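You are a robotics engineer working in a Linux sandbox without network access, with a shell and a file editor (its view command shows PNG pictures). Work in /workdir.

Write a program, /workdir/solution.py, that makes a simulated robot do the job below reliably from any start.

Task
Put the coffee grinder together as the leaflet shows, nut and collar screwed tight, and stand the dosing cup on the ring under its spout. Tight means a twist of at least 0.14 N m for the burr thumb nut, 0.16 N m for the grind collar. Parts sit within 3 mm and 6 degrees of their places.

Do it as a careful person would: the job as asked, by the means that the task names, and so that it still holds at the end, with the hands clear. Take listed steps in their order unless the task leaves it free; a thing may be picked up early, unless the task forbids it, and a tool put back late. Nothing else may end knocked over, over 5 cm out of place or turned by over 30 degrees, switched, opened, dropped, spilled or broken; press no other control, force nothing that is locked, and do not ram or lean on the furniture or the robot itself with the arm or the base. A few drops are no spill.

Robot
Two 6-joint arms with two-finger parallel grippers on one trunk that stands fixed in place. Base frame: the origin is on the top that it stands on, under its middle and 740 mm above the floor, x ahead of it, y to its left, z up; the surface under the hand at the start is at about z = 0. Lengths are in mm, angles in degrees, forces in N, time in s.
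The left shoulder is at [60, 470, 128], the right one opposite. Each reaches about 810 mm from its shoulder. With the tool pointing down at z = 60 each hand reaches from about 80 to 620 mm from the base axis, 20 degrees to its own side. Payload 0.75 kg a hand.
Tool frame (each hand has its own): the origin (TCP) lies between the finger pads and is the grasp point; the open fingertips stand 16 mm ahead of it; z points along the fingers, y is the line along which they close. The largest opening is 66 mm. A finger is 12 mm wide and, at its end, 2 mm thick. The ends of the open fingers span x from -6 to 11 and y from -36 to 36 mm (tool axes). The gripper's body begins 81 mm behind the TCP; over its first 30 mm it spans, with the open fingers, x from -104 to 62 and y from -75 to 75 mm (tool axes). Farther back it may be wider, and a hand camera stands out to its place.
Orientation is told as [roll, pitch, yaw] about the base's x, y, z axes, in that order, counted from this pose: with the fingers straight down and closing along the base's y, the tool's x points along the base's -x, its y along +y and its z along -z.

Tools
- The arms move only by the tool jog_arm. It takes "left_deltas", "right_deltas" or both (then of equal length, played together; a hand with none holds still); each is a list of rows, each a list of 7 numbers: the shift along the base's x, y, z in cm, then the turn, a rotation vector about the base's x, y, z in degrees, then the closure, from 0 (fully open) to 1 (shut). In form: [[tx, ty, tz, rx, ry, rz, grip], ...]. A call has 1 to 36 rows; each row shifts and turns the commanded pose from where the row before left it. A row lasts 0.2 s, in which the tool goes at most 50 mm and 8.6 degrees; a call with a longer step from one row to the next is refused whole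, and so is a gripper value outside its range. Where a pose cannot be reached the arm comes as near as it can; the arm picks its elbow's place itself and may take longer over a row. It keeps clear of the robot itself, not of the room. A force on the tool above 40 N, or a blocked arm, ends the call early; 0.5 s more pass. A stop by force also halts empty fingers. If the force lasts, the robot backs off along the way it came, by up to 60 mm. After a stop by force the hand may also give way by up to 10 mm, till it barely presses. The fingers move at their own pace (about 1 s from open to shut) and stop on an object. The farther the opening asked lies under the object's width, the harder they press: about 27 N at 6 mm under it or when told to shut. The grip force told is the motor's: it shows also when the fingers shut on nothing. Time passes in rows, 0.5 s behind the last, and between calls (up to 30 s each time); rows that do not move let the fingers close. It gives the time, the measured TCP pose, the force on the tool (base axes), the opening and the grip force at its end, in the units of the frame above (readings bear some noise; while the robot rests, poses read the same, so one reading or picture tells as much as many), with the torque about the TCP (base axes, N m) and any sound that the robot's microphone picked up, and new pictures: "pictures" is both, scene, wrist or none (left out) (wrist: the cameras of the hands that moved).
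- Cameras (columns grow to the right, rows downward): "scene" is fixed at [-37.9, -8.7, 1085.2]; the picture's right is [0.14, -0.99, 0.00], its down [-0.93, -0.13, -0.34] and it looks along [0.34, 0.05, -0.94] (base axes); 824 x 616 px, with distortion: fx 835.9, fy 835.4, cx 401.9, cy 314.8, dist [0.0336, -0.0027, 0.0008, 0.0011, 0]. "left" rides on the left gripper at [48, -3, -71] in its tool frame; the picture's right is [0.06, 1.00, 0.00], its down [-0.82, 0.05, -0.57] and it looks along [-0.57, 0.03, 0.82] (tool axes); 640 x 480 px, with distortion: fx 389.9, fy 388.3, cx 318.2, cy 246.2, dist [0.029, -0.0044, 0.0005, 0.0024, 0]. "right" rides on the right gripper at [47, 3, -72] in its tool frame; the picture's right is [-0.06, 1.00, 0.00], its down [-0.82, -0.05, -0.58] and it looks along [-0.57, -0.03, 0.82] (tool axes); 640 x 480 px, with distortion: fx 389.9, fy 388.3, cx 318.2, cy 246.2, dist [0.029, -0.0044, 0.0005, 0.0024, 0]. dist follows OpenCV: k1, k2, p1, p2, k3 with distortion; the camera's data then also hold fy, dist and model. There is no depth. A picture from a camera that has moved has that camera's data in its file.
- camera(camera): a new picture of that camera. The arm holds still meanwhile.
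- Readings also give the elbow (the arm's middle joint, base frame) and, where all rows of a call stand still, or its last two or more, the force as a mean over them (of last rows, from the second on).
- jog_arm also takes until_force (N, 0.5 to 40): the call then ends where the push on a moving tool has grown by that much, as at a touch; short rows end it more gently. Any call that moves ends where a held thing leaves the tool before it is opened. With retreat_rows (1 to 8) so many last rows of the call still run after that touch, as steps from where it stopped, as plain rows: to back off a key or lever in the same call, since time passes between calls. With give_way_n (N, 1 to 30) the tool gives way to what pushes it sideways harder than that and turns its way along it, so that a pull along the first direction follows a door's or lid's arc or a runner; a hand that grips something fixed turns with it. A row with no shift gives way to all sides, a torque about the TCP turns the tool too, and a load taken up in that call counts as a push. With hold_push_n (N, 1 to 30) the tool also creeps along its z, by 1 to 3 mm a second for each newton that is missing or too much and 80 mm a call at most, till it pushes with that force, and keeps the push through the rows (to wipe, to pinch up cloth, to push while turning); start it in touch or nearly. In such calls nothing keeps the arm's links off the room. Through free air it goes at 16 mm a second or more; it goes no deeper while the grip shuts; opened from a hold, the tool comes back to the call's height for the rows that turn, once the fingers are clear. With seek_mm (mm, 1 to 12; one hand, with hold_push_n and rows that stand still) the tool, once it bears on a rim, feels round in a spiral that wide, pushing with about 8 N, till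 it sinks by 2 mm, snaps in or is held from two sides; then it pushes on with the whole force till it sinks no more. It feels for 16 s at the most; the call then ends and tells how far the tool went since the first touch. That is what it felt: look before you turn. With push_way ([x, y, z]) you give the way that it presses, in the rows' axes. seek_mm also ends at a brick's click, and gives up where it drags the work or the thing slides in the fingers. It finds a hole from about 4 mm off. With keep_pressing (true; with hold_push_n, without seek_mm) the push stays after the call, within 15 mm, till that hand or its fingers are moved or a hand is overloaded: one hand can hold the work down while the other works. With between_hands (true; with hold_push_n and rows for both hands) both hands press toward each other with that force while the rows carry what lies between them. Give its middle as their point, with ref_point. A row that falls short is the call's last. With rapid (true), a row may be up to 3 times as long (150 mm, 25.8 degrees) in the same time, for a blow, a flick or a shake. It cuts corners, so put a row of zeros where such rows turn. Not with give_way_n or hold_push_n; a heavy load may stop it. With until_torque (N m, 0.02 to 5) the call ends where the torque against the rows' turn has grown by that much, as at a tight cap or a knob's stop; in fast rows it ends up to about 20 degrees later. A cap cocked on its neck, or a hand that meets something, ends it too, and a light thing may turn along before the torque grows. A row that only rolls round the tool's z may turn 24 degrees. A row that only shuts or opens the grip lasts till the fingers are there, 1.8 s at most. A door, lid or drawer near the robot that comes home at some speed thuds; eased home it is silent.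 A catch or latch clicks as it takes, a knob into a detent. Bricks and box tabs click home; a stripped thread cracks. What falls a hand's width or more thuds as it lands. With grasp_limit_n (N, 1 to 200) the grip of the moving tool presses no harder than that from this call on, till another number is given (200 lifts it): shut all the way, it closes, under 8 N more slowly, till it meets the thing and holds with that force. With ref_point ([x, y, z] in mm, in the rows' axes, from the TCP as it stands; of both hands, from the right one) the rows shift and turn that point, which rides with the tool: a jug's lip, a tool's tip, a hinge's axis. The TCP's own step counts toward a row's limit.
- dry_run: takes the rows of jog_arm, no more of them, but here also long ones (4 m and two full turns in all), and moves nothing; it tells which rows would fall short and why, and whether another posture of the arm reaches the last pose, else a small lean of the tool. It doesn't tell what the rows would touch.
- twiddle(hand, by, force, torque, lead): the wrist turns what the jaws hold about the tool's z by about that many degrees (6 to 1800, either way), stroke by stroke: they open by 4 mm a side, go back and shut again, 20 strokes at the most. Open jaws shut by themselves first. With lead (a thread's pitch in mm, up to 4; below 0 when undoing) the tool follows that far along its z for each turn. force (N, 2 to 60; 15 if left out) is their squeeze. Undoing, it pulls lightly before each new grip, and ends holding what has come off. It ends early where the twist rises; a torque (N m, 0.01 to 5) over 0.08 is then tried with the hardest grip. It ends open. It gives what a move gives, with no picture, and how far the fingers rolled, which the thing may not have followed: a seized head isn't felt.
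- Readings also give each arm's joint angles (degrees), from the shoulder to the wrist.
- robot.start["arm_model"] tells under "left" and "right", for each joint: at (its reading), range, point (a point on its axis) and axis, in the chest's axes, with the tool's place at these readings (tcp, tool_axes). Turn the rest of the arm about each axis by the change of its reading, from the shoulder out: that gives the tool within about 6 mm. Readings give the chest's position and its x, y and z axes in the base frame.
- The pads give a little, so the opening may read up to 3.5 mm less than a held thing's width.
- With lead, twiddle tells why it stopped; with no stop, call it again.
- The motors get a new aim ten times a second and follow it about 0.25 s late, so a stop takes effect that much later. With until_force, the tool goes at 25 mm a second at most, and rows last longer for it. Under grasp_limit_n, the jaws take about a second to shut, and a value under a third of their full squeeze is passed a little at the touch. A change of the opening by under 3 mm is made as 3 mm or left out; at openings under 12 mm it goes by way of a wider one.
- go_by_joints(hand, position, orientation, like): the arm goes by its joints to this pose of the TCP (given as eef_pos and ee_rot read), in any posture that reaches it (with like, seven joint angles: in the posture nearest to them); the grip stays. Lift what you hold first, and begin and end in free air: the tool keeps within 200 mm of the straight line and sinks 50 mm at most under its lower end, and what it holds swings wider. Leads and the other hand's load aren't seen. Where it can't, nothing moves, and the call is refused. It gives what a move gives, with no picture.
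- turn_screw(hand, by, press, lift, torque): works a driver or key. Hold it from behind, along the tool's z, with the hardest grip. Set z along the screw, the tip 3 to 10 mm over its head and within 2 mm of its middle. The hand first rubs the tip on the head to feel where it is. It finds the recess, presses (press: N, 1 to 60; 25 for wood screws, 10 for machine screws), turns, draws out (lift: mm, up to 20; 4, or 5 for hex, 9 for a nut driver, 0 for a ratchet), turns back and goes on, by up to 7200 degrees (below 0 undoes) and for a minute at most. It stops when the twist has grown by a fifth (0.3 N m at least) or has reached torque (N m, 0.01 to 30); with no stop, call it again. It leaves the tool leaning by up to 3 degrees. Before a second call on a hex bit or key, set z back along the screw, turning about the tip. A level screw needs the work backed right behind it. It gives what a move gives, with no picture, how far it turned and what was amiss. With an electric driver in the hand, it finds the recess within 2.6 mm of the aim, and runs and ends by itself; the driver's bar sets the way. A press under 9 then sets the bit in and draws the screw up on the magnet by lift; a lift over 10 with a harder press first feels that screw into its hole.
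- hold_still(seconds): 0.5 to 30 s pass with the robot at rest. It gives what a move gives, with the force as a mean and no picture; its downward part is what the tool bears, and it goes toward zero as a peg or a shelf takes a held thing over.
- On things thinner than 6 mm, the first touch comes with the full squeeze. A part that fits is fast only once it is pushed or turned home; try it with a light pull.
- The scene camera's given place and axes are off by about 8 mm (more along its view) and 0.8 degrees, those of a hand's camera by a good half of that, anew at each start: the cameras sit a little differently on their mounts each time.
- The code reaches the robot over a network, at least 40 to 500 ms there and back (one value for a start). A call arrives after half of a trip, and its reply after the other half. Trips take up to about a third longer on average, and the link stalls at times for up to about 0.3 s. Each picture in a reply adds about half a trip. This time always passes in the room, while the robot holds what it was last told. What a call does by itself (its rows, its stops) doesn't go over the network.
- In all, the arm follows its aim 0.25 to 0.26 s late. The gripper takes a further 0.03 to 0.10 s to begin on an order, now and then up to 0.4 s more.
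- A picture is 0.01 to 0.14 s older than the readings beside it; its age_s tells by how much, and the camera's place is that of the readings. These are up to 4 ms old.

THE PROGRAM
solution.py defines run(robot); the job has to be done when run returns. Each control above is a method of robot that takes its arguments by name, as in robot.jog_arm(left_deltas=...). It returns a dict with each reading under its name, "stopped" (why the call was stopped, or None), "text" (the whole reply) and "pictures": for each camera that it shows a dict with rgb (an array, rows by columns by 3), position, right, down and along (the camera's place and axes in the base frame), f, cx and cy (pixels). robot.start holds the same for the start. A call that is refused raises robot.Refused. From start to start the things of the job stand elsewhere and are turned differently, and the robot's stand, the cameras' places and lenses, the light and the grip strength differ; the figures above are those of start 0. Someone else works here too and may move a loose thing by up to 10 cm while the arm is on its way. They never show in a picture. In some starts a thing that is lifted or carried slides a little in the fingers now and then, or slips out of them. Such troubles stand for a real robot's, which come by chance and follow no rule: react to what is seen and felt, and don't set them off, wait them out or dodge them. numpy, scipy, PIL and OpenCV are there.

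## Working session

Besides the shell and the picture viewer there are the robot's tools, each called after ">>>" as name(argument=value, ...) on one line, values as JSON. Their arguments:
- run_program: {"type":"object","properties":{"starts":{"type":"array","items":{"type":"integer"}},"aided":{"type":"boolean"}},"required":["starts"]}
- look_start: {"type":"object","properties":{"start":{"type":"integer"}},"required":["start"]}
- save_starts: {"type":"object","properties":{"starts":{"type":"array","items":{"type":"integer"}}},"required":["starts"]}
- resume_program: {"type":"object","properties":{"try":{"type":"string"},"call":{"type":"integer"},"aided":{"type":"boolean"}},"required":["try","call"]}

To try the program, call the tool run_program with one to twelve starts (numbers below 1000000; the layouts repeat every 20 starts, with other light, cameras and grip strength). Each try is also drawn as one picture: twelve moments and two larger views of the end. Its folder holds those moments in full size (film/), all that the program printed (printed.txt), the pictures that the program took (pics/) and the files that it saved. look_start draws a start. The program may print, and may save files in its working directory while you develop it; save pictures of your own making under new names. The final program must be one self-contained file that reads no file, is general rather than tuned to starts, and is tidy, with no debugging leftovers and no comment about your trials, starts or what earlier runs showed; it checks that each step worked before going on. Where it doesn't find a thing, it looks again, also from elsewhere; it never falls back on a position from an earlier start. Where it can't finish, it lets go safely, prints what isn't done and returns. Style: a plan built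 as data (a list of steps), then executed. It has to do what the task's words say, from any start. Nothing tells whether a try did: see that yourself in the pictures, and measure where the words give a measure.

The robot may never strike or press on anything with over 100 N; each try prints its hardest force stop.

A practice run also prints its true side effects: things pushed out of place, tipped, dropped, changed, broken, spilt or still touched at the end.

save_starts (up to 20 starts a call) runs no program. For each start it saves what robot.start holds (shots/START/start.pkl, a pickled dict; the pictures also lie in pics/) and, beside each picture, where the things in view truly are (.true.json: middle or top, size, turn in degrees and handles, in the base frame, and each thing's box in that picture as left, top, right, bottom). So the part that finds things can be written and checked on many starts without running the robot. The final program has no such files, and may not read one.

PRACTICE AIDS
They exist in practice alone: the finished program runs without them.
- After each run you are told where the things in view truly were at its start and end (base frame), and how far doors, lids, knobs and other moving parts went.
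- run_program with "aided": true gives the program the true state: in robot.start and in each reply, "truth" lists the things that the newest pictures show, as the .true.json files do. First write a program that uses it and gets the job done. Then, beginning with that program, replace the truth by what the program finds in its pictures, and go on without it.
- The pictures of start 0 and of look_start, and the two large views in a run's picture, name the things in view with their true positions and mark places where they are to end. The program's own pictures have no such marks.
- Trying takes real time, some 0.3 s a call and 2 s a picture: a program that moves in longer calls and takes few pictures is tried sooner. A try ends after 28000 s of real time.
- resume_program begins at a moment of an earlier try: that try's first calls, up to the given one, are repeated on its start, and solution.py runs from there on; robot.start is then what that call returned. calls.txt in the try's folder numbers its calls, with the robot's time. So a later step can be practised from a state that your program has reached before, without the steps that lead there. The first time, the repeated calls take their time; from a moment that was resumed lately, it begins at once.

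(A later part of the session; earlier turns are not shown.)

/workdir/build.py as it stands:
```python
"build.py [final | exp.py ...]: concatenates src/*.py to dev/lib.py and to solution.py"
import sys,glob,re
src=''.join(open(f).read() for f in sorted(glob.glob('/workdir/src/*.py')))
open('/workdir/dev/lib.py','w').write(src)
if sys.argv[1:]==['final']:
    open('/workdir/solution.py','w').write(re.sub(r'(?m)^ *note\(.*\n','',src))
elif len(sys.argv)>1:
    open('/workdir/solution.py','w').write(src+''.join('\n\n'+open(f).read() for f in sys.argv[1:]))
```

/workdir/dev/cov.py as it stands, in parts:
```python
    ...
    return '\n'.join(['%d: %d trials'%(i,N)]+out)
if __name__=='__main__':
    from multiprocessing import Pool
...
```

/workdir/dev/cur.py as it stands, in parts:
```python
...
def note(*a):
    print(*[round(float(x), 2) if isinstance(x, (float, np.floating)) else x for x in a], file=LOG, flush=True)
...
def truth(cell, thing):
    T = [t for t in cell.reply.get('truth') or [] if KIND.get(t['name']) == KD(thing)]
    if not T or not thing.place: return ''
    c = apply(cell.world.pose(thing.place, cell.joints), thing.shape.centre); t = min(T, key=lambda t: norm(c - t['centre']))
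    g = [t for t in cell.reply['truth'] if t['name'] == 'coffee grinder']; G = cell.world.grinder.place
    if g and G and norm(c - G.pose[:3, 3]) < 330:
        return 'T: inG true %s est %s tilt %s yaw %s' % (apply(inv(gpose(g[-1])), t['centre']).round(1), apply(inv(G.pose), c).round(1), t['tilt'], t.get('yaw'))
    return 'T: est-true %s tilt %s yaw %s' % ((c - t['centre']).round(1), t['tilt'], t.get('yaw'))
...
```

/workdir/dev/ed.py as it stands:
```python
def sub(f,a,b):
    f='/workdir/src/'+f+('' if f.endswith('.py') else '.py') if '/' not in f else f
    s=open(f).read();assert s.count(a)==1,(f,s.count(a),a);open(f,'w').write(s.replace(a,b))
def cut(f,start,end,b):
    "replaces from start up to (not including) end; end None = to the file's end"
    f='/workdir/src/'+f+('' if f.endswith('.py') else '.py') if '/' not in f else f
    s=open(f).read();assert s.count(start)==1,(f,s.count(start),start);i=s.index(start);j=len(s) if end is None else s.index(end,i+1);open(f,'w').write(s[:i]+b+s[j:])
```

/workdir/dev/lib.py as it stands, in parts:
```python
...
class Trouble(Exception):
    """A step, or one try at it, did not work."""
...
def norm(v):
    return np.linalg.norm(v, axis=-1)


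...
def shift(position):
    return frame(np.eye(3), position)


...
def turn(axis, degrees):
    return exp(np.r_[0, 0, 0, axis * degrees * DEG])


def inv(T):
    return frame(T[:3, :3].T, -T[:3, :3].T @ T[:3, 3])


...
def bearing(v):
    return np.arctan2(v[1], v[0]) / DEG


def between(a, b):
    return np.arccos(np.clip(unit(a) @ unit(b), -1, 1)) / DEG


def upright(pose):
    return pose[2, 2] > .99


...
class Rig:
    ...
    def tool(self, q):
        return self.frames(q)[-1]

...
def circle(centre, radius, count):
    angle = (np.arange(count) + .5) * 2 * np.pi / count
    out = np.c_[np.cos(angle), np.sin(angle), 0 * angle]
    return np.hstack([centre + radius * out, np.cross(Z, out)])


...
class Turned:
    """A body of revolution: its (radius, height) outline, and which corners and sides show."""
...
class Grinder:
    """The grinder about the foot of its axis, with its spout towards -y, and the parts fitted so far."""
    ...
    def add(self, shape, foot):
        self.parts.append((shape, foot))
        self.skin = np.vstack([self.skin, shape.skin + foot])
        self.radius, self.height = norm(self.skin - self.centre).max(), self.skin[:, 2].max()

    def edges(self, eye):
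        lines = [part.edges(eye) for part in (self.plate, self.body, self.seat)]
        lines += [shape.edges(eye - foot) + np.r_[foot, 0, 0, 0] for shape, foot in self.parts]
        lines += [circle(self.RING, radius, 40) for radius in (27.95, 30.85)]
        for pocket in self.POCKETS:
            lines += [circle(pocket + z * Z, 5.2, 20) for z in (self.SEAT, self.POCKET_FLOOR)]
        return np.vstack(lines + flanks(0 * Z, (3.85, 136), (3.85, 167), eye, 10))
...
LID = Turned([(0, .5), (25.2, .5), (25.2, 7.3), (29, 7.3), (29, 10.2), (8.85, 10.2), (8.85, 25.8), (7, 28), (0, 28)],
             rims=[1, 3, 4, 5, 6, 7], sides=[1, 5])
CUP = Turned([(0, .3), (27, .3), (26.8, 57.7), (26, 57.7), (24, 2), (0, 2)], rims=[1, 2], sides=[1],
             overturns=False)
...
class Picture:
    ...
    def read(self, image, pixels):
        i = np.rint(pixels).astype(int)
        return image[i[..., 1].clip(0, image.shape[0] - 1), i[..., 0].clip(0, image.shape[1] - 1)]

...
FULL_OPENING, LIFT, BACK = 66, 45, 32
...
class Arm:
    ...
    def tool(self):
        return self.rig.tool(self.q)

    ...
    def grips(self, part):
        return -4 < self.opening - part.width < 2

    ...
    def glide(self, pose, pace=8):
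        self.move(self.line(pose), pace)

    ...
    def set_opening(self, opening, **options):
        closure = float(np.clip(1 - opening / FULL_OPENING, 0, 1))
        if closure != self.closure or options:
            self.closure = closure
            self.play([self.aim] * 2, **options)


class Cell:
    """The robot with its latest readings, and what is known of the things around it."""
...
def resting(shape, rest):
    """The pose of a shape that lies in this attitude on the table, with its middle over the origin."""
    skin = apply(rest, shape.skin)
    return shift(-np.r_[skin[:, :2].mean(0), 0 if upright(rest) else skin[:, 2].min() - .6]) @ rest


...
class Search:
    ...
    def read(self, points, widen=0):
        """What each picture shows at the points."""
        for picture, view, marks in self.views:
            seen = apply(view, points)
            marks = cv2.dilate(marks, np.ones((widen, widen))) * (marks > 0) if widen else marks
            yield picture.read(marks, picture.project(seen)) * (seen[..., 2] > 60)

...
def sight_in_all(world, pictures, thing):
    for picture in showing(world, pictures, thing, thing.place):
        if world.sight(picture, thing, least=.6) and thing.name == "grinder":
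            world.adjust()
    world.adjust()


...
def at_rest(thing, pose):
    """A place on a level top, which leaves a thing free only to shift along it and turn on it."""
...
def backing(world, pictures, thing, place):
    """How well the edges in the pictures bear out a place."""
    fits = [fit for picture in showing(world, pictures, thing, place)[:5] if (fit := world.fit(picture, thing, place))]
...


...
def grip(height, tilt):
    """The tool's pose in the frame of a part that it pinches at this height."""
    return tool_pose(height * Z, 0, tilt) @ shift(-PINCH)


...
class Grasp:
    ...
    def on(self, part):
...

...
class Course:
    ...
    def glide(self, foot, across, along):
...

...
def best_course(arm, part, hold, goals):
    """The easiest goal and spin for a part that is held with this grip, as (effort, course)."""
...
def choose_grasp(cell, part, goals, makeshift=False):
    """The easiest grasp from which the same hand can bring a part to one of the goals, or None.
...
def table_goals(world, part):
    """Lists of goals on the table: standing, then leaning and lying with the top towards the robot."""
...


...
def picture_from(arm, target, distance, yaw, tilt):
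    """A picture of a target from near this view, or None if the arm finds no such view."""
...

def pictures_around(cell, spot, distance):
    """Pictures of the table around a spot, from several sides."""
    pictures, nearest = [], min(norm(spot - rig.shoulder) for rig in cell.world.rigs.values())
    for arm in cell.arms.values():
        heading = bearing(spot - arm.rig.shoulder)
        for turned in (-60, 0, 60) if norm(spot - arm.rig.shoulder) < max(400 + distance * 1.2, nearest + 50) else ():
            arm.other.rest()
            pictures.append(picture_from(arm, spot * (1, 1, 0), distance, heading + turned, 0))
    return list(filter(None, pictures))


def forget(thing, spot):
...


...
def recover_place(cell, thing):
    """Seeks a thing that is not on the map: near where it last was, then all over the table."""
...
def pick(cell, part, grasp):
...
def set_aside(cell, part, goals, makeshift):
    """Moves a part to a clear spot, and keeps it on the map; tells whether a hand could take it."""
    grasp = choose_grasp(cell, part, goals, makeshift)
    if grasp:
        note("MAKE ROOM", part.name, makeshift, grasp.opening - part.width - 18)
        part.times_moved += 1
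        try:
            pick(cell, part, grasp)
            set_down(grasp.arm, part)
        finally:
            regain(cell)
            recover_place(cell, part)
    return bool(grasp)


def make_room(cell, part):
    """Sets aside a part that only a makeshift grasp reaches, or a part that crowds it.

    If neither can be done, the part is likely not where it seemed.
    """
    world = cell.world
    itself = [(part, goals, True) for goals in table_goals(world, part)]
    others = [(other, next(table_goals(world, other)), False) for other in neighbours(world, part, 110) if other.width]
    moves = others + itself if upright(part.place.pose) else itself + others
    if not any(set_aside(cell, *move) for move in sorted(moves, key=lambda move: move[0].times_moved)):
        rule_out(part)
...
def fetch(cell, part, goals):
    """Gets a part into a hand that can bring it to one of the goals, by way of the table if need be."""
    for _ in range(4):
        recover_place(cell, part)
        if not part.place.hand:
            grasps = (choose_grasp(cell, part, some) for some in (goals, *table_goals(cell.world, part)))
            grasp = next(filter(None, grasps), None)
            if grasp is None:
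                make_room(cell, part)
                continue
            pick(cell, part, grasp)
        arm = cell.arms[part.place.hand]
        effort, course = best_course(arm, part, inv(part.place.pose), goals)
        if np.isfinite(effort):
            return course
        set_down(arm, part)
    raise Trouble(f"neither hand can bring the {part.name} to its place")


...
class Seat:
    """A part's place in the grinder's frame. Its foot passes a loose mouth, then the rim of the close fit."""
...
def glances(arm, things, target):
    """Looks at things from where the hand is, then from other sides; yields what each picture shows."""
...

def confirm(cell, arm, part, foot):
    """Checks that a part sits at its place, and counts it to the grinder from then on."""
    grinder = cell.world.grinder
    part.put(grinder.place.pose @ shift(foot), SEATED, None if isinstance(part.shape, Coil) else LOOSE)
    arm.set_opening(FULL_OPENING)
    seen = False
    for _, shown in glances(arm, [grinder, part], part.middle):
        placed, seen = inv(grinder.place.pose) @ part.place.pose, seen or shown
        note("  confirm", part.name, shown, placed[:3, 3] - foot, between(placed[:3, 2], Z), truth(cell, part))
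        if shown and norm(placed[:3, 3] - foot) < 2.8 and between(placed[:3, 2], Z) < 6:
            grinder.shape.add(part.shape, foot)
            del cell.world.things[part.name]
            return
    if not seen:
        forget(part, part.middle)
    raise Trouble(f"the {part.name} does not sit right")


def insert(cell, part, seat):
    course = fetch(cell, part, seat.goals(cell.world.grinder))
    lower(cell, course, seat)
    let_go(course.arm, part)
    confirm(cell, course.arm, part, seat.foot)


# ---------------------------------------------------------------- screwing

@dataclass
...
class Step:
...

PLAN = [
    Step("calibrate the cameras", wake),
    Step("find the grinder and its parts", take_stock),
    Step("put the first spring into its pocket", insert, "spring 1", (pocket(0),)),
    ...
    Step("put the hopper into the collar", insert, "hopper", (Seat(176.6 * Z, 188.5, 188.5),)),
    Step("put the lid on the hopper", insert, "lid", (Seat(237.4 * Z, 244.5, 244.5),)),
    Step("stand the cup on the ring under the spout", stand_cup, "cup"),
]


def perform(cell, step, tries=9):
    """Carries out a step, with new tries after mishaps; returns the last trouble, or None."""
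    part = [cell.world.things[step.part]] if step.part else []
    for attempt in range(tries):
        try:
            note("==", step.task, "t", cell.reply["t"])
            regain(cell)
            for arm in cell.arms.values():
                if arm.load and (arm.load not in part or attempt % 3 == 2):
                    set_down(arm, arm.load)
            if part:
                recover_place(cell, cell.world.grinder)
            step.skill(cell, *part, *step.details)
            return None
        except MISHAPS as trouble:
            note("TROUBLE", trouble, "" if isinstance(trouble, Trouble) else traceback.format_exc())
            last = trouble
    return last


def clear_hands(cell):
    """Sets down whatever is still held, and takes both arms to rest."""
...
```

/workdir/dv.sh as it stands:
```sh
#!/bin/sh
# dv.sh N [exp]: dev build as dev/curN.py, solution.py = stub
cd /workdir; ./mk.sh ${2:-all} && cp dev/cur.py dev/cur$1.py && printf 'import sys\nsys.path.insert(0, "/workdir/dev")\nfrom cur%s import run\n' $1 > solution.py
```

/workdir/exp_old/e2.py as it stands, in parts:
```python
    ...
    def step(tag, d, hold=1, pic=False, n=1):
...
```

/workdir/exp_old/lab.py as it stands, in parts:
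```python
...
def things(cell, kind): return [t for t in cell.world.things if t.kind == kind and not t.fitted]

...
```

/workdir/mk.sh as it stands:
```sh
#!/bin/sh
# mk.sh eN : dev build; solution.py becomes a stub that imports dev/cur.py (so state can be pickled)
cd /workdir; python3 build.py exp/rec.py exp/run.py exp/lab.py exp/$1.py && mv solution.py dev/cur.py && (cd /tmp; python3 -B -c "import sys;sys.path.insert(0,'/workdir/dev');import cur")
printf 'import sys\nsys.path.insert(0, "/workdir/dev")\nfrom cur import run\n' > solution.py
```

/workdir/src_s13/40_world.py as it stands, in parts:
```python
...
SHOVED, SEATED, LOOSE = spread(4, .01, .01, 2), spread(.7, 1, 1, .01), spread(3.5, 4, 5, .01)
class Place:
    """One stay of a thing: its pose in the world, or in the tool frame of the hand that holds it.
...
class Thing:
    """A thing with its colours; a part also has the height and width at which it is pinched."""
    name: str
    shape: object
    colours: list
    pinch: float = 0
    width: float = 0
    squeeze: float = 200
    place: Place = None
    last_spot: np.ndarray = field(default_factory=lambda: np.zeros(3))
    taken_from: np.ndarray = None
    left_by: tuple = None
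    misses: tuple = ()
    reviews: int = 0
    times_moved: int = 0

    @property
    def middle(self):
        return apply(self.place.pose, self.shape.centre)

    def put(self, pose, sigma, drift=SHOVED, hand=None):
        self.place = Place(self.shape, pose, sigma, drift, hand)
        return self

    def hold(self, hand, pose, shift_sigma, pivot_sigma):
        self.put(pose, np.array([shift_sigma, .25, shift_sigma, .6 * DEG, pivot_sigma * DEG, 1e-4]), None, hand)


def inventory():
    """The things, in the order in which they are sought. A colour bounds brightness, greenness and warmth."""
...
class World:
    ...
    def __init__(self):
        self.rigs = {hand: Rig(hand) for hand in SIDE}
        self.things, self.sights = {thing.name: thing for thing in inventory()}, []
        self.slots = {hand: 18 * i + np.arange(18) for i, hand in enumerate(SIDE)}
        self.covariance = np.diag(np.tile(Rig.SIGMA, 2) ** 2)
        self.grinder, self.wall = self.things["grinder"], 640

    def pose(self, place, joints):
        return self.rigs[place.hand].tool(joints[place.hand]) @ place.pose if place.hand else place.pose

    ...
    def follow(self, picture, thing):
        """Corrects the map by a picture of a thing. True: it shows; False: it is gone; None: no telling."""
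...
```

```bash
cd /workdir; python3 - <<'E'
import sys;sys.path.insert(0,'dev')
from ed import sub,cut
sub('20_shapes','''        self.parts.append((shape, foot))
        self.skin = np.vstack([self.skin, shape.skin + foot])
        self.radius, self.height = norm(self.skin - self.centre).max(), self.skin[:, 2].max()
''','''        self.parts.append((shape, foot))
        self.wrap(np.vstack([self.skin, shape.skin + foot]))

    def remove_last(self):
        shape, _ = self.parts.pop()
        self.wrap(self.skin[:-len(shape.skin)])

    def wrap(self, skin):
        self.skin, self.radius, self.height = skin, norm(skin - self.centre).max(), skin[:, 2].max()
''')
sub('40_world','''    """A thing with its colours; a part also has the height and width at which it is pinched."""
''','''    """A thing with its colours. A part has grips, each a height and a width; a second one serves to right it."""
''')
sub('40_world','''    pinch: float = 0
    width: float = 0
    squeeze: float = 200
''','''    grips: tuple = ((0, 0),)
    squeeze: float = 200
    righting: bool = False
''')
sub('40_world','''    @property
    def middle(self):
''','''    @property
    def pinch(self):
        return self.grips[self.righting][0]

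    @property
    def width(self):
        return self.grips[self.righting][1]

    @property
    def middle(self):
''')
import re
f='src/40_world.py';s=open(f).read()
s=re.sub(r'pinch=([\d.]+), width=([\d.]+)',r'[(\1, \2)]',s).replace('[oak], [(19, 17.7)]','[oak], [(19, 17.7), (4, 58)]');open(f,'w').write(s)
sub('40_world','''        self.things, self.sights = {thing.name: thing for thing in inventory()}, []
''','''        self.things, self.fitted, self.sights = {thing.name: thing for thing in inventory()}, {}, []
''')
sub('40_world','''    def pose(self, place, joints):
''','''    def count_to_grinder(self, part, foot):
        self.grinder.shape.add(part.shape, foot)
        self.fitted[part.name] = self.things.pop(part.name)

    def single_out(self, name):
        """The part of this name. The one that was last counted to the grinder then counts for itself again."""
        if name in self.fitted:
            self.grinder.shape.remove_last()
            self.things[name] = self.fitted.pop(name)
        return self.things[name]

    def pose(self, place, joints):
''')
S='70_skills'
sub(S,'''def pictures_around(cell, spot, distance):
    """Pictures of the table around a spot, from several sides."""
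''','''def pictures_around(cell, spot, distance, height=0, tilt=0):
    """Pictures of what is around a spot at this height over the table, from several sides."""
''')
sub(S,'''picture_from(arm, spot * (1, 1, 0), distance, heading + turned, 0))''','''picture_from(arm, np.r_[spot[:2], height], distance, heading + turned, tilt))''')
cut(S,'''        recover_place(cell, part)
        if not part.place.hand:
            grasps''','''        if np.isfinite(effort):
            return course''','''        recover_place(cell, part)
        if not part.place.hand:
            part.righting = len(part.grips) > 1 and not upright(part.place.pose)
        direct = [] if part.righting else goals
        if not part.place.hand:
            grasps = (choose_grasp(cell, part, some) for some in (direct, *table_goals(cell.world, part)))
            grasp = next(filter(None, grasps), None)
            if grasp is None:
                make_room(cell, part)
                continue
            pick(cell, part, grasp)
        arm = cell.arms[part.place.hand]
        effort, course = best_course(arm, part, inv(part.place.pose), direct)
''')
cut(S,'def confirm(cell','def insert(','''def sits(cell, part, foot):
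    """Whether the map has a part at this place of the grinder."""
    placed = inv(cell.world.grinder.place.pose) @ part.place.pose
    note("  sits", part.name, placed[:3, 3] - foot, between(placed[:3, 2], Z), truth(cell, part))
    return not part.place.hand and norm(placed[:3, 3] - foot) < 2.8 and between(placed[:3, 2], Z) < 6


def confirm(cell, arm, part, foot):
    """Checks that a part sits at its place, and counts it to the grinder from then on."""
    grinder = cell.world.grinder
    part.put(grinder.place.pose @ shift(foot), SEATED, None if isinstance(part.shape, Coil) else LOOSE)
    arm.set_opening(FULL_OPENING)
    seen = False
    for _, shown in glances(arm, [grinder, part], part.middle):
        if shown and sits(cell, part, foot):
            cell.world.count_to_grinder(part, foot)
            return
        seen = seen or shown
    if not seen:
        forget(part, part.middle)
    raise Trouble(f"the {part.name} does not sit right")


''')
sub(S,'''# ---------------------------------------------------------------- screwing
''','''def look_for_lid(cell, lid, seat):
    """Seeks the lid on the hopper: in its seat, or overturned on the rim."""
    world, grinder = cell.world, cell.world.grinder
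    pictures = pictures_around(cell, grinder.place.pose[:3, 3], 190, seat.rim, 25)
    lid.place = None
    for picture in pictures:
        world.follow(picture, grinder)
    overturned = shift((seat.rim + LID_SHOULDER) * Z) @ turn(Y, 180)
    places = [Place(LID, grinder.place.pose @ shift(seat.foot), LOOSE)]
    places += [at_rest(lid, grinder.place.pose @ shift(spot) @ overturned)
               for spot in (0 * Z, *circle(0 * Z, 12, 8)[:, :3])]
    merits = [backing(world, pictures, lid, place) for place in places]
    note("  LID", len(pictures), np.array(merits))
    if max(merits) > .55:
        lid.place = places[np.argmax(merits)]
        sight_in_all(world, pictures, lid)
    else:
        forget(lid, grinder.place.pose[:3, 3])


def keep_lid_on(cell, lid, seat):
    """The lid lies loose, so it is looked at once more, and put on again if it has come off."""
    if not lid.place or lid.middle[2] > Grinder.FLOOR:
        look_for_lid(cell, lid, seat)
    if not (lid.place and sits(cell, lid, seat.foot)):
        insert(cell, lid, seat)


# ---------------------------------------------------------------- screwing
''')
sub('20_shapes','''CUP = Turned(''','''LID_SHOULDER = 10.2
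CUP = Turned(''')
P='80_plan'
sub(P,'''

PLAN = [''','''
LID_SEAT = Seat(237.4 * Z, 244.5, 244.5)

PLAN = [''')
sub(P,'''(Seat(237.4 * Z, 244.5, 244.5),)),''','''(LID_SEAT,)),''')
sub(P,'''stand_cup, "cup"),
''','''stand_cup, "cup"),
    Step("see that the lid is still on the hopper", keep_lid_on, "lid", (LID_SEAT,)),
''')
sub(P,'''[cell.world.things[step.part]]''','''[cell.world.single_out(step.part)]''')
E
sed -n 15,85p src/40_world.py; grep -n "def upright" -A3 src/*.py; grep -n "\.grips" src/*.py | head -30
```

```text
        self.shape, self.pose, self.expected = shape, pose, pose
        self.sigma, self.drift, self.hand, self.likeness = sigma, drift, hand, None


@dataclass(eq=False)
class Thing:
    """A thing with its colours. A part has grips, each a height and a width; a second one serves to right it."""
    name: str
    shape: object
    colours: list
    grips: tuple = ((0, 0),)
    squeeze: float = 200
    righting: bool = False
    place: Place = None
    last_spot: np.ndarray = field(default_factory=lambda: np.zeros(3))
    taken_from: np.ndarray = None
    left_by: tuple = None
    misses: tuple = ()
    reviews: int = 0
    times_moved: int = 0

    @property
    def pinch(self):
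        return self.grips[self.righting][0]

    @property
    def width(self):
        return self.grips[self.righting][1]

    @property
    def middle(self):
        return apply(self.place.pose, self.shape.centre)

    def put(self, pose, sigma, drift=SHOVED, hand=None):
        self.place = Place(self.shape, pose, sigma, drift, hand)
        return self

    def hold(self, hand, pose, shift_sigma, pivot_sigma):
        self.put(pose, np.array([shift_sigma, .25, shift_sigma, .6 * DEG, pivot_sigma * DEG, 1e-4]), None, hand)


def inventory():
    """The things, in the order in which they are sought. A colour bounds brightness, greenness and warmth."""
    red = (-2, 1), (-1, -.24), (.1, 1)
    white = (.15, 1), (-.16, -.05), (-.02, .12)
    pine = (-.2, 1), (-.15, -.02), (.13, .32)
    blue = (-2, 1), (-.3, .05), (-1, -.14)
    black = (-3, -.55), (-.2, -.01), (-.07, .07)
    oak = (-.6, 1), (-.15, -.01), (.17, .4)
    amber = (-1.1, -.25), (-.15, .01), (.08, .32)
    brass = (-1, 1), (.02, .4), (.2, .7)
    steel = (-.9, 1), (-.2, -.05), (-.06, .06)
    dim = (-2, -.22), (-.2, .04), (-.06, .06)
    return [
        Thing("grinder", Grinder(), [red]),
        Thing("leaflet", Leaflet(), [white]),
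        Thing("ring burr", RING, [blue], [(25.5, 57.5)]),
        Thing("collar", COLLAR, [black], [(44.5, 57.5)]),
        Thing("lid", LID, [oak], [(19, 17.7), (4, 58)]),
        Thing("spring block", Box([0, 0, 8], [75, 22, 8], 1), [pine]),
        Thing("hopper", HOPPER, [amber], [(56, 57.5)], squeeze=15),
        Thing("cup", CUP, [steel], [(42, 54)], squeeze=15),
        Thing("thumb nut", NUT, [brass], [(8.5, 19.9)]),
        Thing("cone burr", CONE, [steel, dim], [(26, 17.7)]),
        *(Thing(f"spring {number}", SPRING, [steel], [(20, 9.6)]) for number in (1, 2, 3)),
    ]


@dataclass
class Sight:
    hand: str
src/10_geometry.py:91:def upright(pose):
src/10_geometry.py-92-    return pose[2, 2] > .99
src/10_geometry.py-93-
src/10_geometry.py-94-
src/40_world.py:38:        return self.grips[self.righting][0]
src/40_world.py:42:        return self.grips[self.righting][1]
src/70_skills.py:193:    if not (there and arm.grips(part)):
src/70_skills.py:211:    if not arm.grips(part):
src/70_skills.py:220:        if part and not arm.grips(part):
src/70_skills.py:292:            part.righting = len(part.grips) > 1 and not upright(part.place.pose)
src/70_skills.py:519:        if arm.grips(part):
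src/70_skills.py:560:        if tight >= thread.grips and left < 1:
src/70_skills.py:625:    if not arm.grips(cup):
```

```bash
cd /workdir; python3 - <<'E'
import sys;sys.path.insert(0,'dev')
from ed import sub,cut
sub('40_world','''A part has grips, each a height and a width; a second one serves to right it."""''','''A part has handles, each a height and a width; a second one serves to right it."""''')
sub('40_world','    grips: tuple','    handles: tuple')
sub('40_world','self.grips[self.righting][0]','self.handles[self.righting][0]')
sub('40_world','self.grips[self.righting][1]','self.handles[self.righting][1]')
cut('70_skills','''            part.righting = len(''','''            if grasp is None:''','''            part.righting = len(part.handles) > 1 and not upright(part.place.pose)
            choices = [] if part.righting else goals, *table_goals(cell.world, part)
            grasp = next(filter(None, (choose_grasp(cell, part, some) for some in choices)), None)
''')
sub('70_skills','''inv(part.place.pose), direct)
        if np.isfinite(effort):''','''inv(part.place.pose), goals)
        if np.isfinite(effort) and not part.righting:''')
E
python3 build.py; cp dev/lib.py dev/lib_cov.py; cd dev; cat > cov6.py <<'E'
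"offline: can an overturned lid be righted?"
from cov import *
def plan(c,p):
    for how,some in enumerate(table_goals(c.world,p)):
        g=choose_grasp(c,p,some)
        if g:return '%d:%s%d'%(how,g.arm.hand[0],round(bearing(-g.grip[[2,0],2]*(1,-1))))
    return 'NONE'
def one(i):
    c=world(i);W=c.world;dice=np.random.default_rng(i);G=W.grinder;out=[]
    for st in PLAN[2:10]:
        p=W.things[st.part];d=st.details[0];W.count_to_grinder(p,d.foot if st.skill is insert else d.end*Z)
    W.things['cup'].put(G.place.pose@shift(Grinder.RING),SEATED);p=W.things['lid'];p.righting=True;home=p.place.pose
    for a,r in zip(dice.uniform(0,360,3),(5,12,17)):
        p.put(G.place.pose@shift(r*turn(Z,a)[:3,0]+254.7*Z)@turn(Y,180),SEATED);out.append(plan(c,p))
    out.append('|')
    for rest in (LID.rests[-1],*[LID.rests[k] for k in dice.integers(1,len(LID.rests)-1,3)]):
        p.put(shift(home[:3,3])@resting(LID,rest),SEATED);out.append('%.2f %s'%(rest[2,2],plan(c,p)))
    return '%d views %d %s'%(i,len(pictures_around(c,G.place.pose[:3,3],190,244.5,25)),out)
if __name__=='__main__':
    from multiprocessing import Pool
    for l in Pool(2).imap(one,[int(a) for a in sys.argv[1:]] or range(20,40)):print(l,flush=True)
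E
time timeout 550 python3 cov6.py
```

```text
20 views 6 ['1:r90', '1:l75', '1:r75', '|', '-1.00 2:r-128', '-0.78 1:r90', '-0.78 1:r90', '-0.78 1:r90']
21 views 6 ['1:r75', '1:r75', '1:r90', '|', '-1.00 2:r-128', '-0.78 1:r90', '-0.78 1:r90', '-0.78 1:r118']
22 views 6 ['1:l75', '1:r90', '1:r75', '|', '-1.00 2:r-128', '-0.78 1:r90', '-0.78 1:r118', '-0.78 1:r90']
23 views 6 ['1:r75', '1:r75', '1:l75', '|', '-1.00 2:r-128', '-0.78 1:r-90', '-0.78 2:r118', '-0.78 2:r118']
24 views 6 ['1:r90', '1:r75', '1:l75', '|', '-1.00 2:r-128', '-0.78 1:r118', '-0.78 1:r90', '-0.78 1:r118']
25 views 6 ['1:r75', '1:r75', '1:l90', '|', '-1.00 2:r-128', '-0.78 1:r-90', '-0.78 1:r90', '-0.78 1:r118']
26 views 6 ['1:l75', '1:r75', '1:r75', '|', '-1.00 2:l-128', '-0.78 1:r90', '-0.78 1:r118', '-0.78 1:r-90']
27 views 3 ['1:l75', '1:r90', '1:r75', '|', '-1.00 2:r-128', '-0.78 1:r118', '-0.78 1:r118', '-0.78 1:r90']
28 views 3 ['1:r75', '1:r75', '1:l75', '|', '-1.00 2:r-128', '-0.78 1:r-90', '-0.78 1:r90', '-0.78 1:r90']
29 views 6 ['1:r75', '1:r75', '1:r75', '|', '-1.00 2:r-128', '-0.78 1:r118', '-0.78 1:r118', '-0.78 1:r90']
30 views 6 ['1:l90', '1:l75', '1:r75', '|', '-1.00 2:r-128', '-0.78 1:r-90', '-0.78 1:r90', '-0.78 1:r118']
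31 views 3 ['1:l75', '1:r90', '1:l90', '|', '-1.00 2:r-128', '-0.78 NONE', '-0.78 1:r118', '-0.78 2:l118']
32 views 6 ['1:l90', '1:r90', '1:l75', '|', '-1.00 2:r-128', '-0.78 2:l118', '-0.78 2:l118', '-0.78 1:r-90']
33 views 6 ['1:l75', '1:r75', '1:r118', '|', '-1.00 2:r-128', '-0.78 1:r90', '-0.78 1:r90', '-0.78 1:r90']
34 views 3 ['1:r75', '1:l75', '1:r90', '|', '-1.00 2:r-128', '-0.78 1:r118', '-0.78 1:r90', '-0.78 2:r128']
35 views 3 ['1:l90', '1:l90', '1:r75', '|', '-1.00 2:r-128', '-0.78 2:r118', '-0.78 1:r90', '-0.78 1:r90']
36 views 3 ['1:l75', '1:r90', '1:r75', '|', '-1.00 2:r-128', '-0.78 2:r128', '-0.78 1:r-90', '-0.78 2:r128']
37 views 6 ['1:r75', '1:r90', '1:r90', '|', '-1.00 2:r-128', '-0.78 1:r118', '-0.78 1:l118', '-0.78 1:r118']
38 views 6 ['1:r75', '1:r90', '1:r75', '|', '-1.00 2:r-128', '-0.78 1:r90', '-0.78 1:r118', '-0.78 1:r90']
39 views 6 ['1:l75', '1:l90', '1:r75', '|', '-1.00 2:r-128', '-0.78 1:r118', '-0.78 1:r118', '-0.78 1:r90']
real	2m55.757s
user	5m26.272s
sys	0m1.764s
```

```bash
cd /workdir; cat > exp/relid.py <<'E'
# test harness: resumed at the end of a run; rebuilds the map and does the last step
def go(rec):
    cell=Cell(rec);W=cell.world
    for arm in cell.arms.values():
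        if arm.opening<60:
            arm.closure=1.;arm.set_opening(66);arm.glide(arm.tool@shift(-45*Z));arm.glide(shift(-40*X+60*Z)@arm.tool)
    for st in PLAN[2:11]:
        d=st.details[0];W.count_to_grinder(W.things[st.part],d.foot if st.skill is insert else d.end*Z)
    cup=W.things.pop('cup');perform(cell,PLAN[0]);print(perform(cell,PLAN[1]))
    W.things['cup']=cup.put(W.grinder.place.pose@shift(Grinder.RING),SEATED);W.fitted['lid'].put(W.grinder.place.pose@shift(LID_SEAT.foot),SEATED)
    print('trouble:',perform(cell,PLAN[-1]));clear_hands(cell)
E
./dv.sh 64 relid
```

```text
(no output)
```

>>> resume_program(try="056_start407", call=1253, aided=true)

```text
start 407: the program ran to its end; ended at 2327 s after 242 calls; force stops 0; side effects: none; picture: runs/069_start407/film.png
truly, at the start (base frame, mm): coffee grinder middle [236.0, 122.0, 85.0], turned -83.0 degrees; burr spring middle [351.0, 1.0, 13.0], turned 18.0 degrees; burr spring middle [263.0, 412.0, 13.0], turned -123.0 degrees; burr spring middle [74.0, 186.0, 13.0], turned 146.0 degrees; cone burr middle [403.0, 187.0, 17.0], turned -165.0 degrees; ring burr middle [255.0, 509.0, 15.0], turned 93.0 degrees; bean hopper middle [296.0, -283.0, 34.0], turned -1.0 degrees; hopper lid middle [390.0, -142.0, 14.0], turned 74.0 degrees; dosing cup middle [459.0, 21.0, 29.0], turned 126.0 degrees; burr thumb nut middle [232.0, 295.0, 8.0], turned 71.0 degrees; grind collar middle [274.0, -130.0, 26.0], turned -81.0 degrees; spring block middle [320.0, 325.0, 8.0], turned -90.0 degrees; grinder leaflet middle [555.0, 370.0, 133.0], turned -91.0 degrees
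truly, at the end (base frame, mm): coffee grinder middle [237.0, 127.0, 85.0], turned -86.0 degrees; bean hopper middle [265.0, 130.0, 211.0], turned 117.0 degrees; hopper lid middle [264.0, 130.0, 252.0], turned -60.0 degrees; dosing cup middle [171.0, 122.0, 39.0], turned 94.0 degrees; grind collar middle [265.0, 129.0, 163.0], turned -63.0 degrees; spring block middle [320.0, 325.0, 8.0], turned -90.0 degrees; grinder leaflet middle [555.0, 370.0, 133.0], turned -91.0 degrees
None
trouble: None
```

```bash
cd /workdir; r=$(ls -d runs/*_start407 | tail -1); echo $r; sed -n '/see that the lid/,$p' $r/log.txt | grep -v "follow\|same\|moved\|track\|settle" | cut -c1-190 | head -70
```

```text
runs/069_start407
== see that the lid is still on the hopper t 1943.3
  LID 3 [0.32 0.59 0.59 0.55 0.59 0.63 0.63 0.62 0.63 0.57]
  sits lid [-13.38  -9.43  17.61] 179.67 T: inG true [-14.8  -9.9 242. ] est [-13.3  -9.4 241. ] tilt 180 yaw -71.0
  grasp lid inf None
  grasp lid inf None
  grasp lid 16.51 ('left', 66, 90, array([ 0.79, -0.61,  0.01]))
  grip 56.6 32.7 T: inG true [-15.7  -8.9 242. ] est [-13.4  -9.6 241.1] tilt 180 yaw -71.0
  held 56.6 T: inG true [-17.7  -8.7 294. ] est [-15.8  -7.7 293. ] tilt 180 yaw -71.0
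SET DOWN lid [169.98 -96.38  21.43] [-0.43 -0.75  0.5 ]
     SLID lid [-0.   -0.05 -0.1   1.8 ] 0.17 -0.01
   press [ 2.17  0.   -1.25] -> [ 0.58  1.   -1.06] 56.6 [1.6, -1.6, 5.9]
  FORGET lid [ 165.13 -107.04   27.32]
     lid 0.51 [170.04 -95.61   0.  ] [0. 0. 1.] 0.95 0
     lid 0.37 [171.06 -97.91  28.6 ] [ 0.  0. -1.] 0.69 0
     lid 0.53 [169.98 -94.98  -0.08] [ 0. -0.  1.] 0.94 0
     lid 0.53 [170.04 -94.84   0.  ] [0. 0. 1.] 0.94 0
  FOUND lid [170.04 -94.95  13.94] [0. 0. 1.] T: inG true [ 215.4 -116.2   14. ] est [ 215.2 -117.1   13.2] tilt 0 yaw -78.0
  grasp lid 3.5 ('left', 35.7, 18, array([ 0.06, -0.3 , -0.95]))
DISTURBED lid 160 call 137
   backing spring block 0.77
   backing cup 0.77
   backing lid 0.08
  FORGET lid [170.01 -94.94  13.93]
     lid 0.53 [178.72 -45.81   0.  ] [0. 0. 1.] 0.95 0
     lid 0.37 [175.91 -51.69  28.6 ] [ 0.  0. -1.] 0.7 0
     lid 0.52 [179.08 -45.31  -0.05] [ 0. -0.  1.] 0.94 0
     lid 0.52 [179.49 -46.58   0.  ] [0. 0. 1.] 0.95 0
  FOUND lid [179.11 -45.56  13.92] [0. 0. 1.] T: inG true [ 166.1 -103.8   14. ] est [ 166.4 -104.2   13.3] tilt 0 yaw -79.0
== see that the lid is still on the hopper t 2252.2
  sits lid [ 166.31 -104.23 -238.08] 0.23 T: inG true [ 166.1 -103.8   14. ] est [ 166.4 -104.2   13.3] tilt 0 yaw -79.0
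  grasp lid 3.59 ('left', 35.7, 18, array([ 0.07, -0.3 , -0.95]))
  grip 16.5 33.0 T: inG true [ 166.1 -103.8   14. ] est [ 166.3 -104.2   13.4] tilt 0 yaw -79.0
  held 16.5 T: inG true [ 166.1 -103.8   57. ] est [ 165.9 -104.6   56.4] tilt 0 yaw -79.0
  lined up [ -0.36   0.35 249.81] [True, True] T: inG true [ -1.    0.1 264. ] est [ -0.3   0.4 263.8] tilt 0 yaw -60.0
   press [  0.     0.   239.31] -> [ -1.5    0.07 239.09] 16.5 [4.9, -9.1, 4.8]
   press [  0.    0.  234.4] -> [  0.09   0.39 237.77] 16.5 [2.7, -1.4, 15.7]
  lowered [  0.13   0.42 237.79] 0 T: inG true [ -1.    0.1 252. ] est [ -0.    0.3 251.8] tilt 0 yaw -60.0
  sits lid [0.28 0.08 0.14] 0.22 T: inG true [ -1.1  -0.9 252. ] est [  0.3   0.1 251.5] tilt 0 yaw -60.0
real 387.72 calls 242
```

```bash
cd /workdir && ls && ls src dev exp && wc -l src/*.py
```

```text
build.py
dev
dv.sh
ev.sh
ev2.sh
exp
exp_old
lf.sh
lg.sh
log.txt
mk.sh
pics
runs
shots
solution.py
src
src_s10
src_s11
src_s12
src_s13
src_s3
src_s4
src_s5
src_s6
src_s7
src_s8
src_s9
start0
dev:
F_029_start0.pkl
F_029_start1.pkl
F_029_start2.pkl
F_029_start3.pkl
F_031_start1.pkl
F_031_start2.pkl
F_031_start3.pkl
F_031_start4.pkl
F_032_start45.pkl
F_032_start50.pkl
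F_032_start53.pkl
F_032_start54.pkl
F_032_start55.pkl
F_032_start57.pkl
Q407.pkl
Q_033_start47.pkl
Q_033_start48.pkl
Q_033_start49.pkl
Q_034_start66.pkl
Q_035_start81.pkl
Q_035_start82.pkl
Q_035_start83.pkl
Q_035_start84.pkl
Q_035_start87.pkl
Q_035_start91.pkl
Q_041_start153.pkl
S_039_start100.pkl
S_039_start101.pkl
S_039_start102.pkl
S_039_start103.pkl
S_039_start104.pkl
S_039_start105.pkl
S_039_start106.pkl
S_039_start110.pkl
S_039_start113.pkl
S_039_start114.pkl
S_039_start115.pkl
S_039_start117.pkl
W20.pkl
W21.pkl
W22.pkl
W23.pkl
W24.pkl
W248.pkl
W25.pkl
W26.pkl
W27.pkl
W28.pkl
W29.pkl
W30.pkl
W31.pkl
W32.pkl
W33.pkl
W34.pkl
W35.pkl
W36.pkl
W37.pkl
W38.pkl
W39.pkl
__pycache__
b1.py
ba.py
ba2.py
base.py
bf.py
body.py
c1.py
c10.py
c2.py
c248.py
c3.py
c30.py
c31.py
c32.py
c33.py
c4.py
c407.py
c5.py
c6.py
c7.py
c8.py
c9.py
cov.py
cov.txt
cov2.pkl
cov2.py
cov3.py
cov4.py
cov5.py
cov6.py
cs.pkl
cs.py
cs2.py
cs3.py
cupoff.py
cupoff2.py
cuptrace.py
cur.py
cur29.py
cur31.py
cur32.py
cur33.py
cur34.py
cur35.py
cur39.py
cur41.py
cur48.py
cur50.py
cur51.py
cur60.py
cur61.py
cur62.py
cur63.py
cur64.py
cw.py
ed.py
ends.py
f0.py
f1.py
f10.py
f11.py
f12.py
f13.py
f14.py
f15.py
f2.py
f3.py
f4.py
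f5.py
f6.py
f7.py
f8.py
f9.py
fd.py
fd2.py
fd3.py
fd4.py
final_a.py
final_b.py
final_c.py
final_d.py
final_e.py
final_f.py
g0.py
g1.pkl
g1.py
g2.pkl
g2.py
g3.pkl
g3.py
hb.py
inner.py
k0.py
k1.py
k2.py
k3.py
lay.py
lib.py
lib_cov.py
lint.py
log.txt
m.py
mont.py
o209.py
o215.py
off.py
p0.py
pics
pl.py
pl2.py
pl3.py
probe.py
q1.py
q2.py
q3.py
q4.py
q5.py
q6.py
q7.py
q9.py
r201.py
r50.py
rp.py
rq.py
rs.py
runs
s1.pkl
s1.py
s2.py
s3.py
sfm.py
sv.py
t0.py
t1.py
tops.py
tq.py
tr.py
v.py
vis.py

exp:
all.py
body.py
crowd.py
cup.py
drop.py
e1.py
e21.py
g1.py
lab.py
rec.py
relid.py
run.py
skew.py
stale.py
tight.py
topple.py

src:
10_geometry.py
20_shapes.py
30_vision.py
40_world.py
50_motion.py
55_finding.py
60_planning.py
70_skills.py
80_plan.py
   174 src/10_geometry.py
   237 src/20_shapes.py
   275 src/30_vision.py
   244 src/40_world.py
   361 src/50_motion.py
   212 src/55_finding.py
   236 src/60_planning.py
   652 src/70_skills.py
    80 src/80_plan.py
  2471 total
```

```bash
cd /workdir && cat dv.sh mk.sh build.py && cat exp/relid.py && ls runs | tail -30
```

```text
#!/bin/sh
# dv.sh N [exp]: dev build as dev/curN.py, solution.py = stub
cd /workdir; ./mk.sh ${2:-all} && cp dev/cur.py dev/cur$1.py && printf 'import sys\nsys.path.insert(0, "/workdir/dev")\nfrom cur%s import run\n' $1 > solution.py
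#!/bin/sh
# mk.sh eN : dev build; solution.py becomes a stub that imports dev/cur.py (so state can be pickled)
cd /workdir; python3 build.py exp/rec.py exp/run.py exp/lab.py exp/$1.py && mv solution.py dev/cur.py && (cd /tmp; python3 -B -c "import sys;sys.path.insert(0,'/workdir/dev');import cur")
printf 'import sys\nsys.path.insert(0, "/workdir/dev")\nfrom cur import run\n' > solution.py
"build.py [final | exp.py ...]: concatenates src/*.py to dev/lib.py and to solution.py"
import sys,glob,re
src=''.join(open(f).read() for f in sorted(glob.glob('/workdir/src/*.py')))
open('/workdir/dev/lib.py','w').write(src)
if sys.argv[1:]==['final']:
    open('/workdir/solution.py','w').write(re.sub(r'(?m)^ *note\(.*\n','',src))
elif len(sys.argv)>1:
    open('/workdir/solution.py','w').write(src+''.join('\n\n'+open(f).read() for f in sys.argv[1:]))
# test harness: resumed at the end of a run; rebuilds the map and does the last step
def go(rec):
    cell=Cell(rec);W=cell.world
    for arm in cell.arms.values():
        if arm.opening<60:
            arm.closure=1.;arm.set_opening(66);arm.glide(arm.tool@shift(-45*Z));arm.glide(shift(-40*X+60*Z)@arm.tool)
    for st in PLAN[2:11]:
        d=st.details[0];W.count_to_grinder(W.things[st.part],d.foot if st.skill is insert else d.end*Z)
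    cup=W.things.pop('cup');perform(cell,PLAN[0]);print(perform(cell,PLAN[1]))
    W.things['cup']=cup.put(W.grinder.place.pose@shift(Grinder.RING),SEATED);W.fitted['lid'].put(W.grinder.place.pose@shift(LID_SEAT.foot),SEATED)
    print('trouble:',perform(cell,PLAN[-1]));clear_hands(cell)
054_start288
055_start330
055_start350
055_start370
055_start390
056_start402
056_start404
056_start407
056_start408
056_start410
056_start411
056_start412
056_start413
056_start414
056_start416
056_start418
056_start419
057_start407
058_start407
059_start407
060_start407
061_start427
062_start407
063_start407
064_start407
065_start407
066_start407
067_start407
068_start407
069_start407
```

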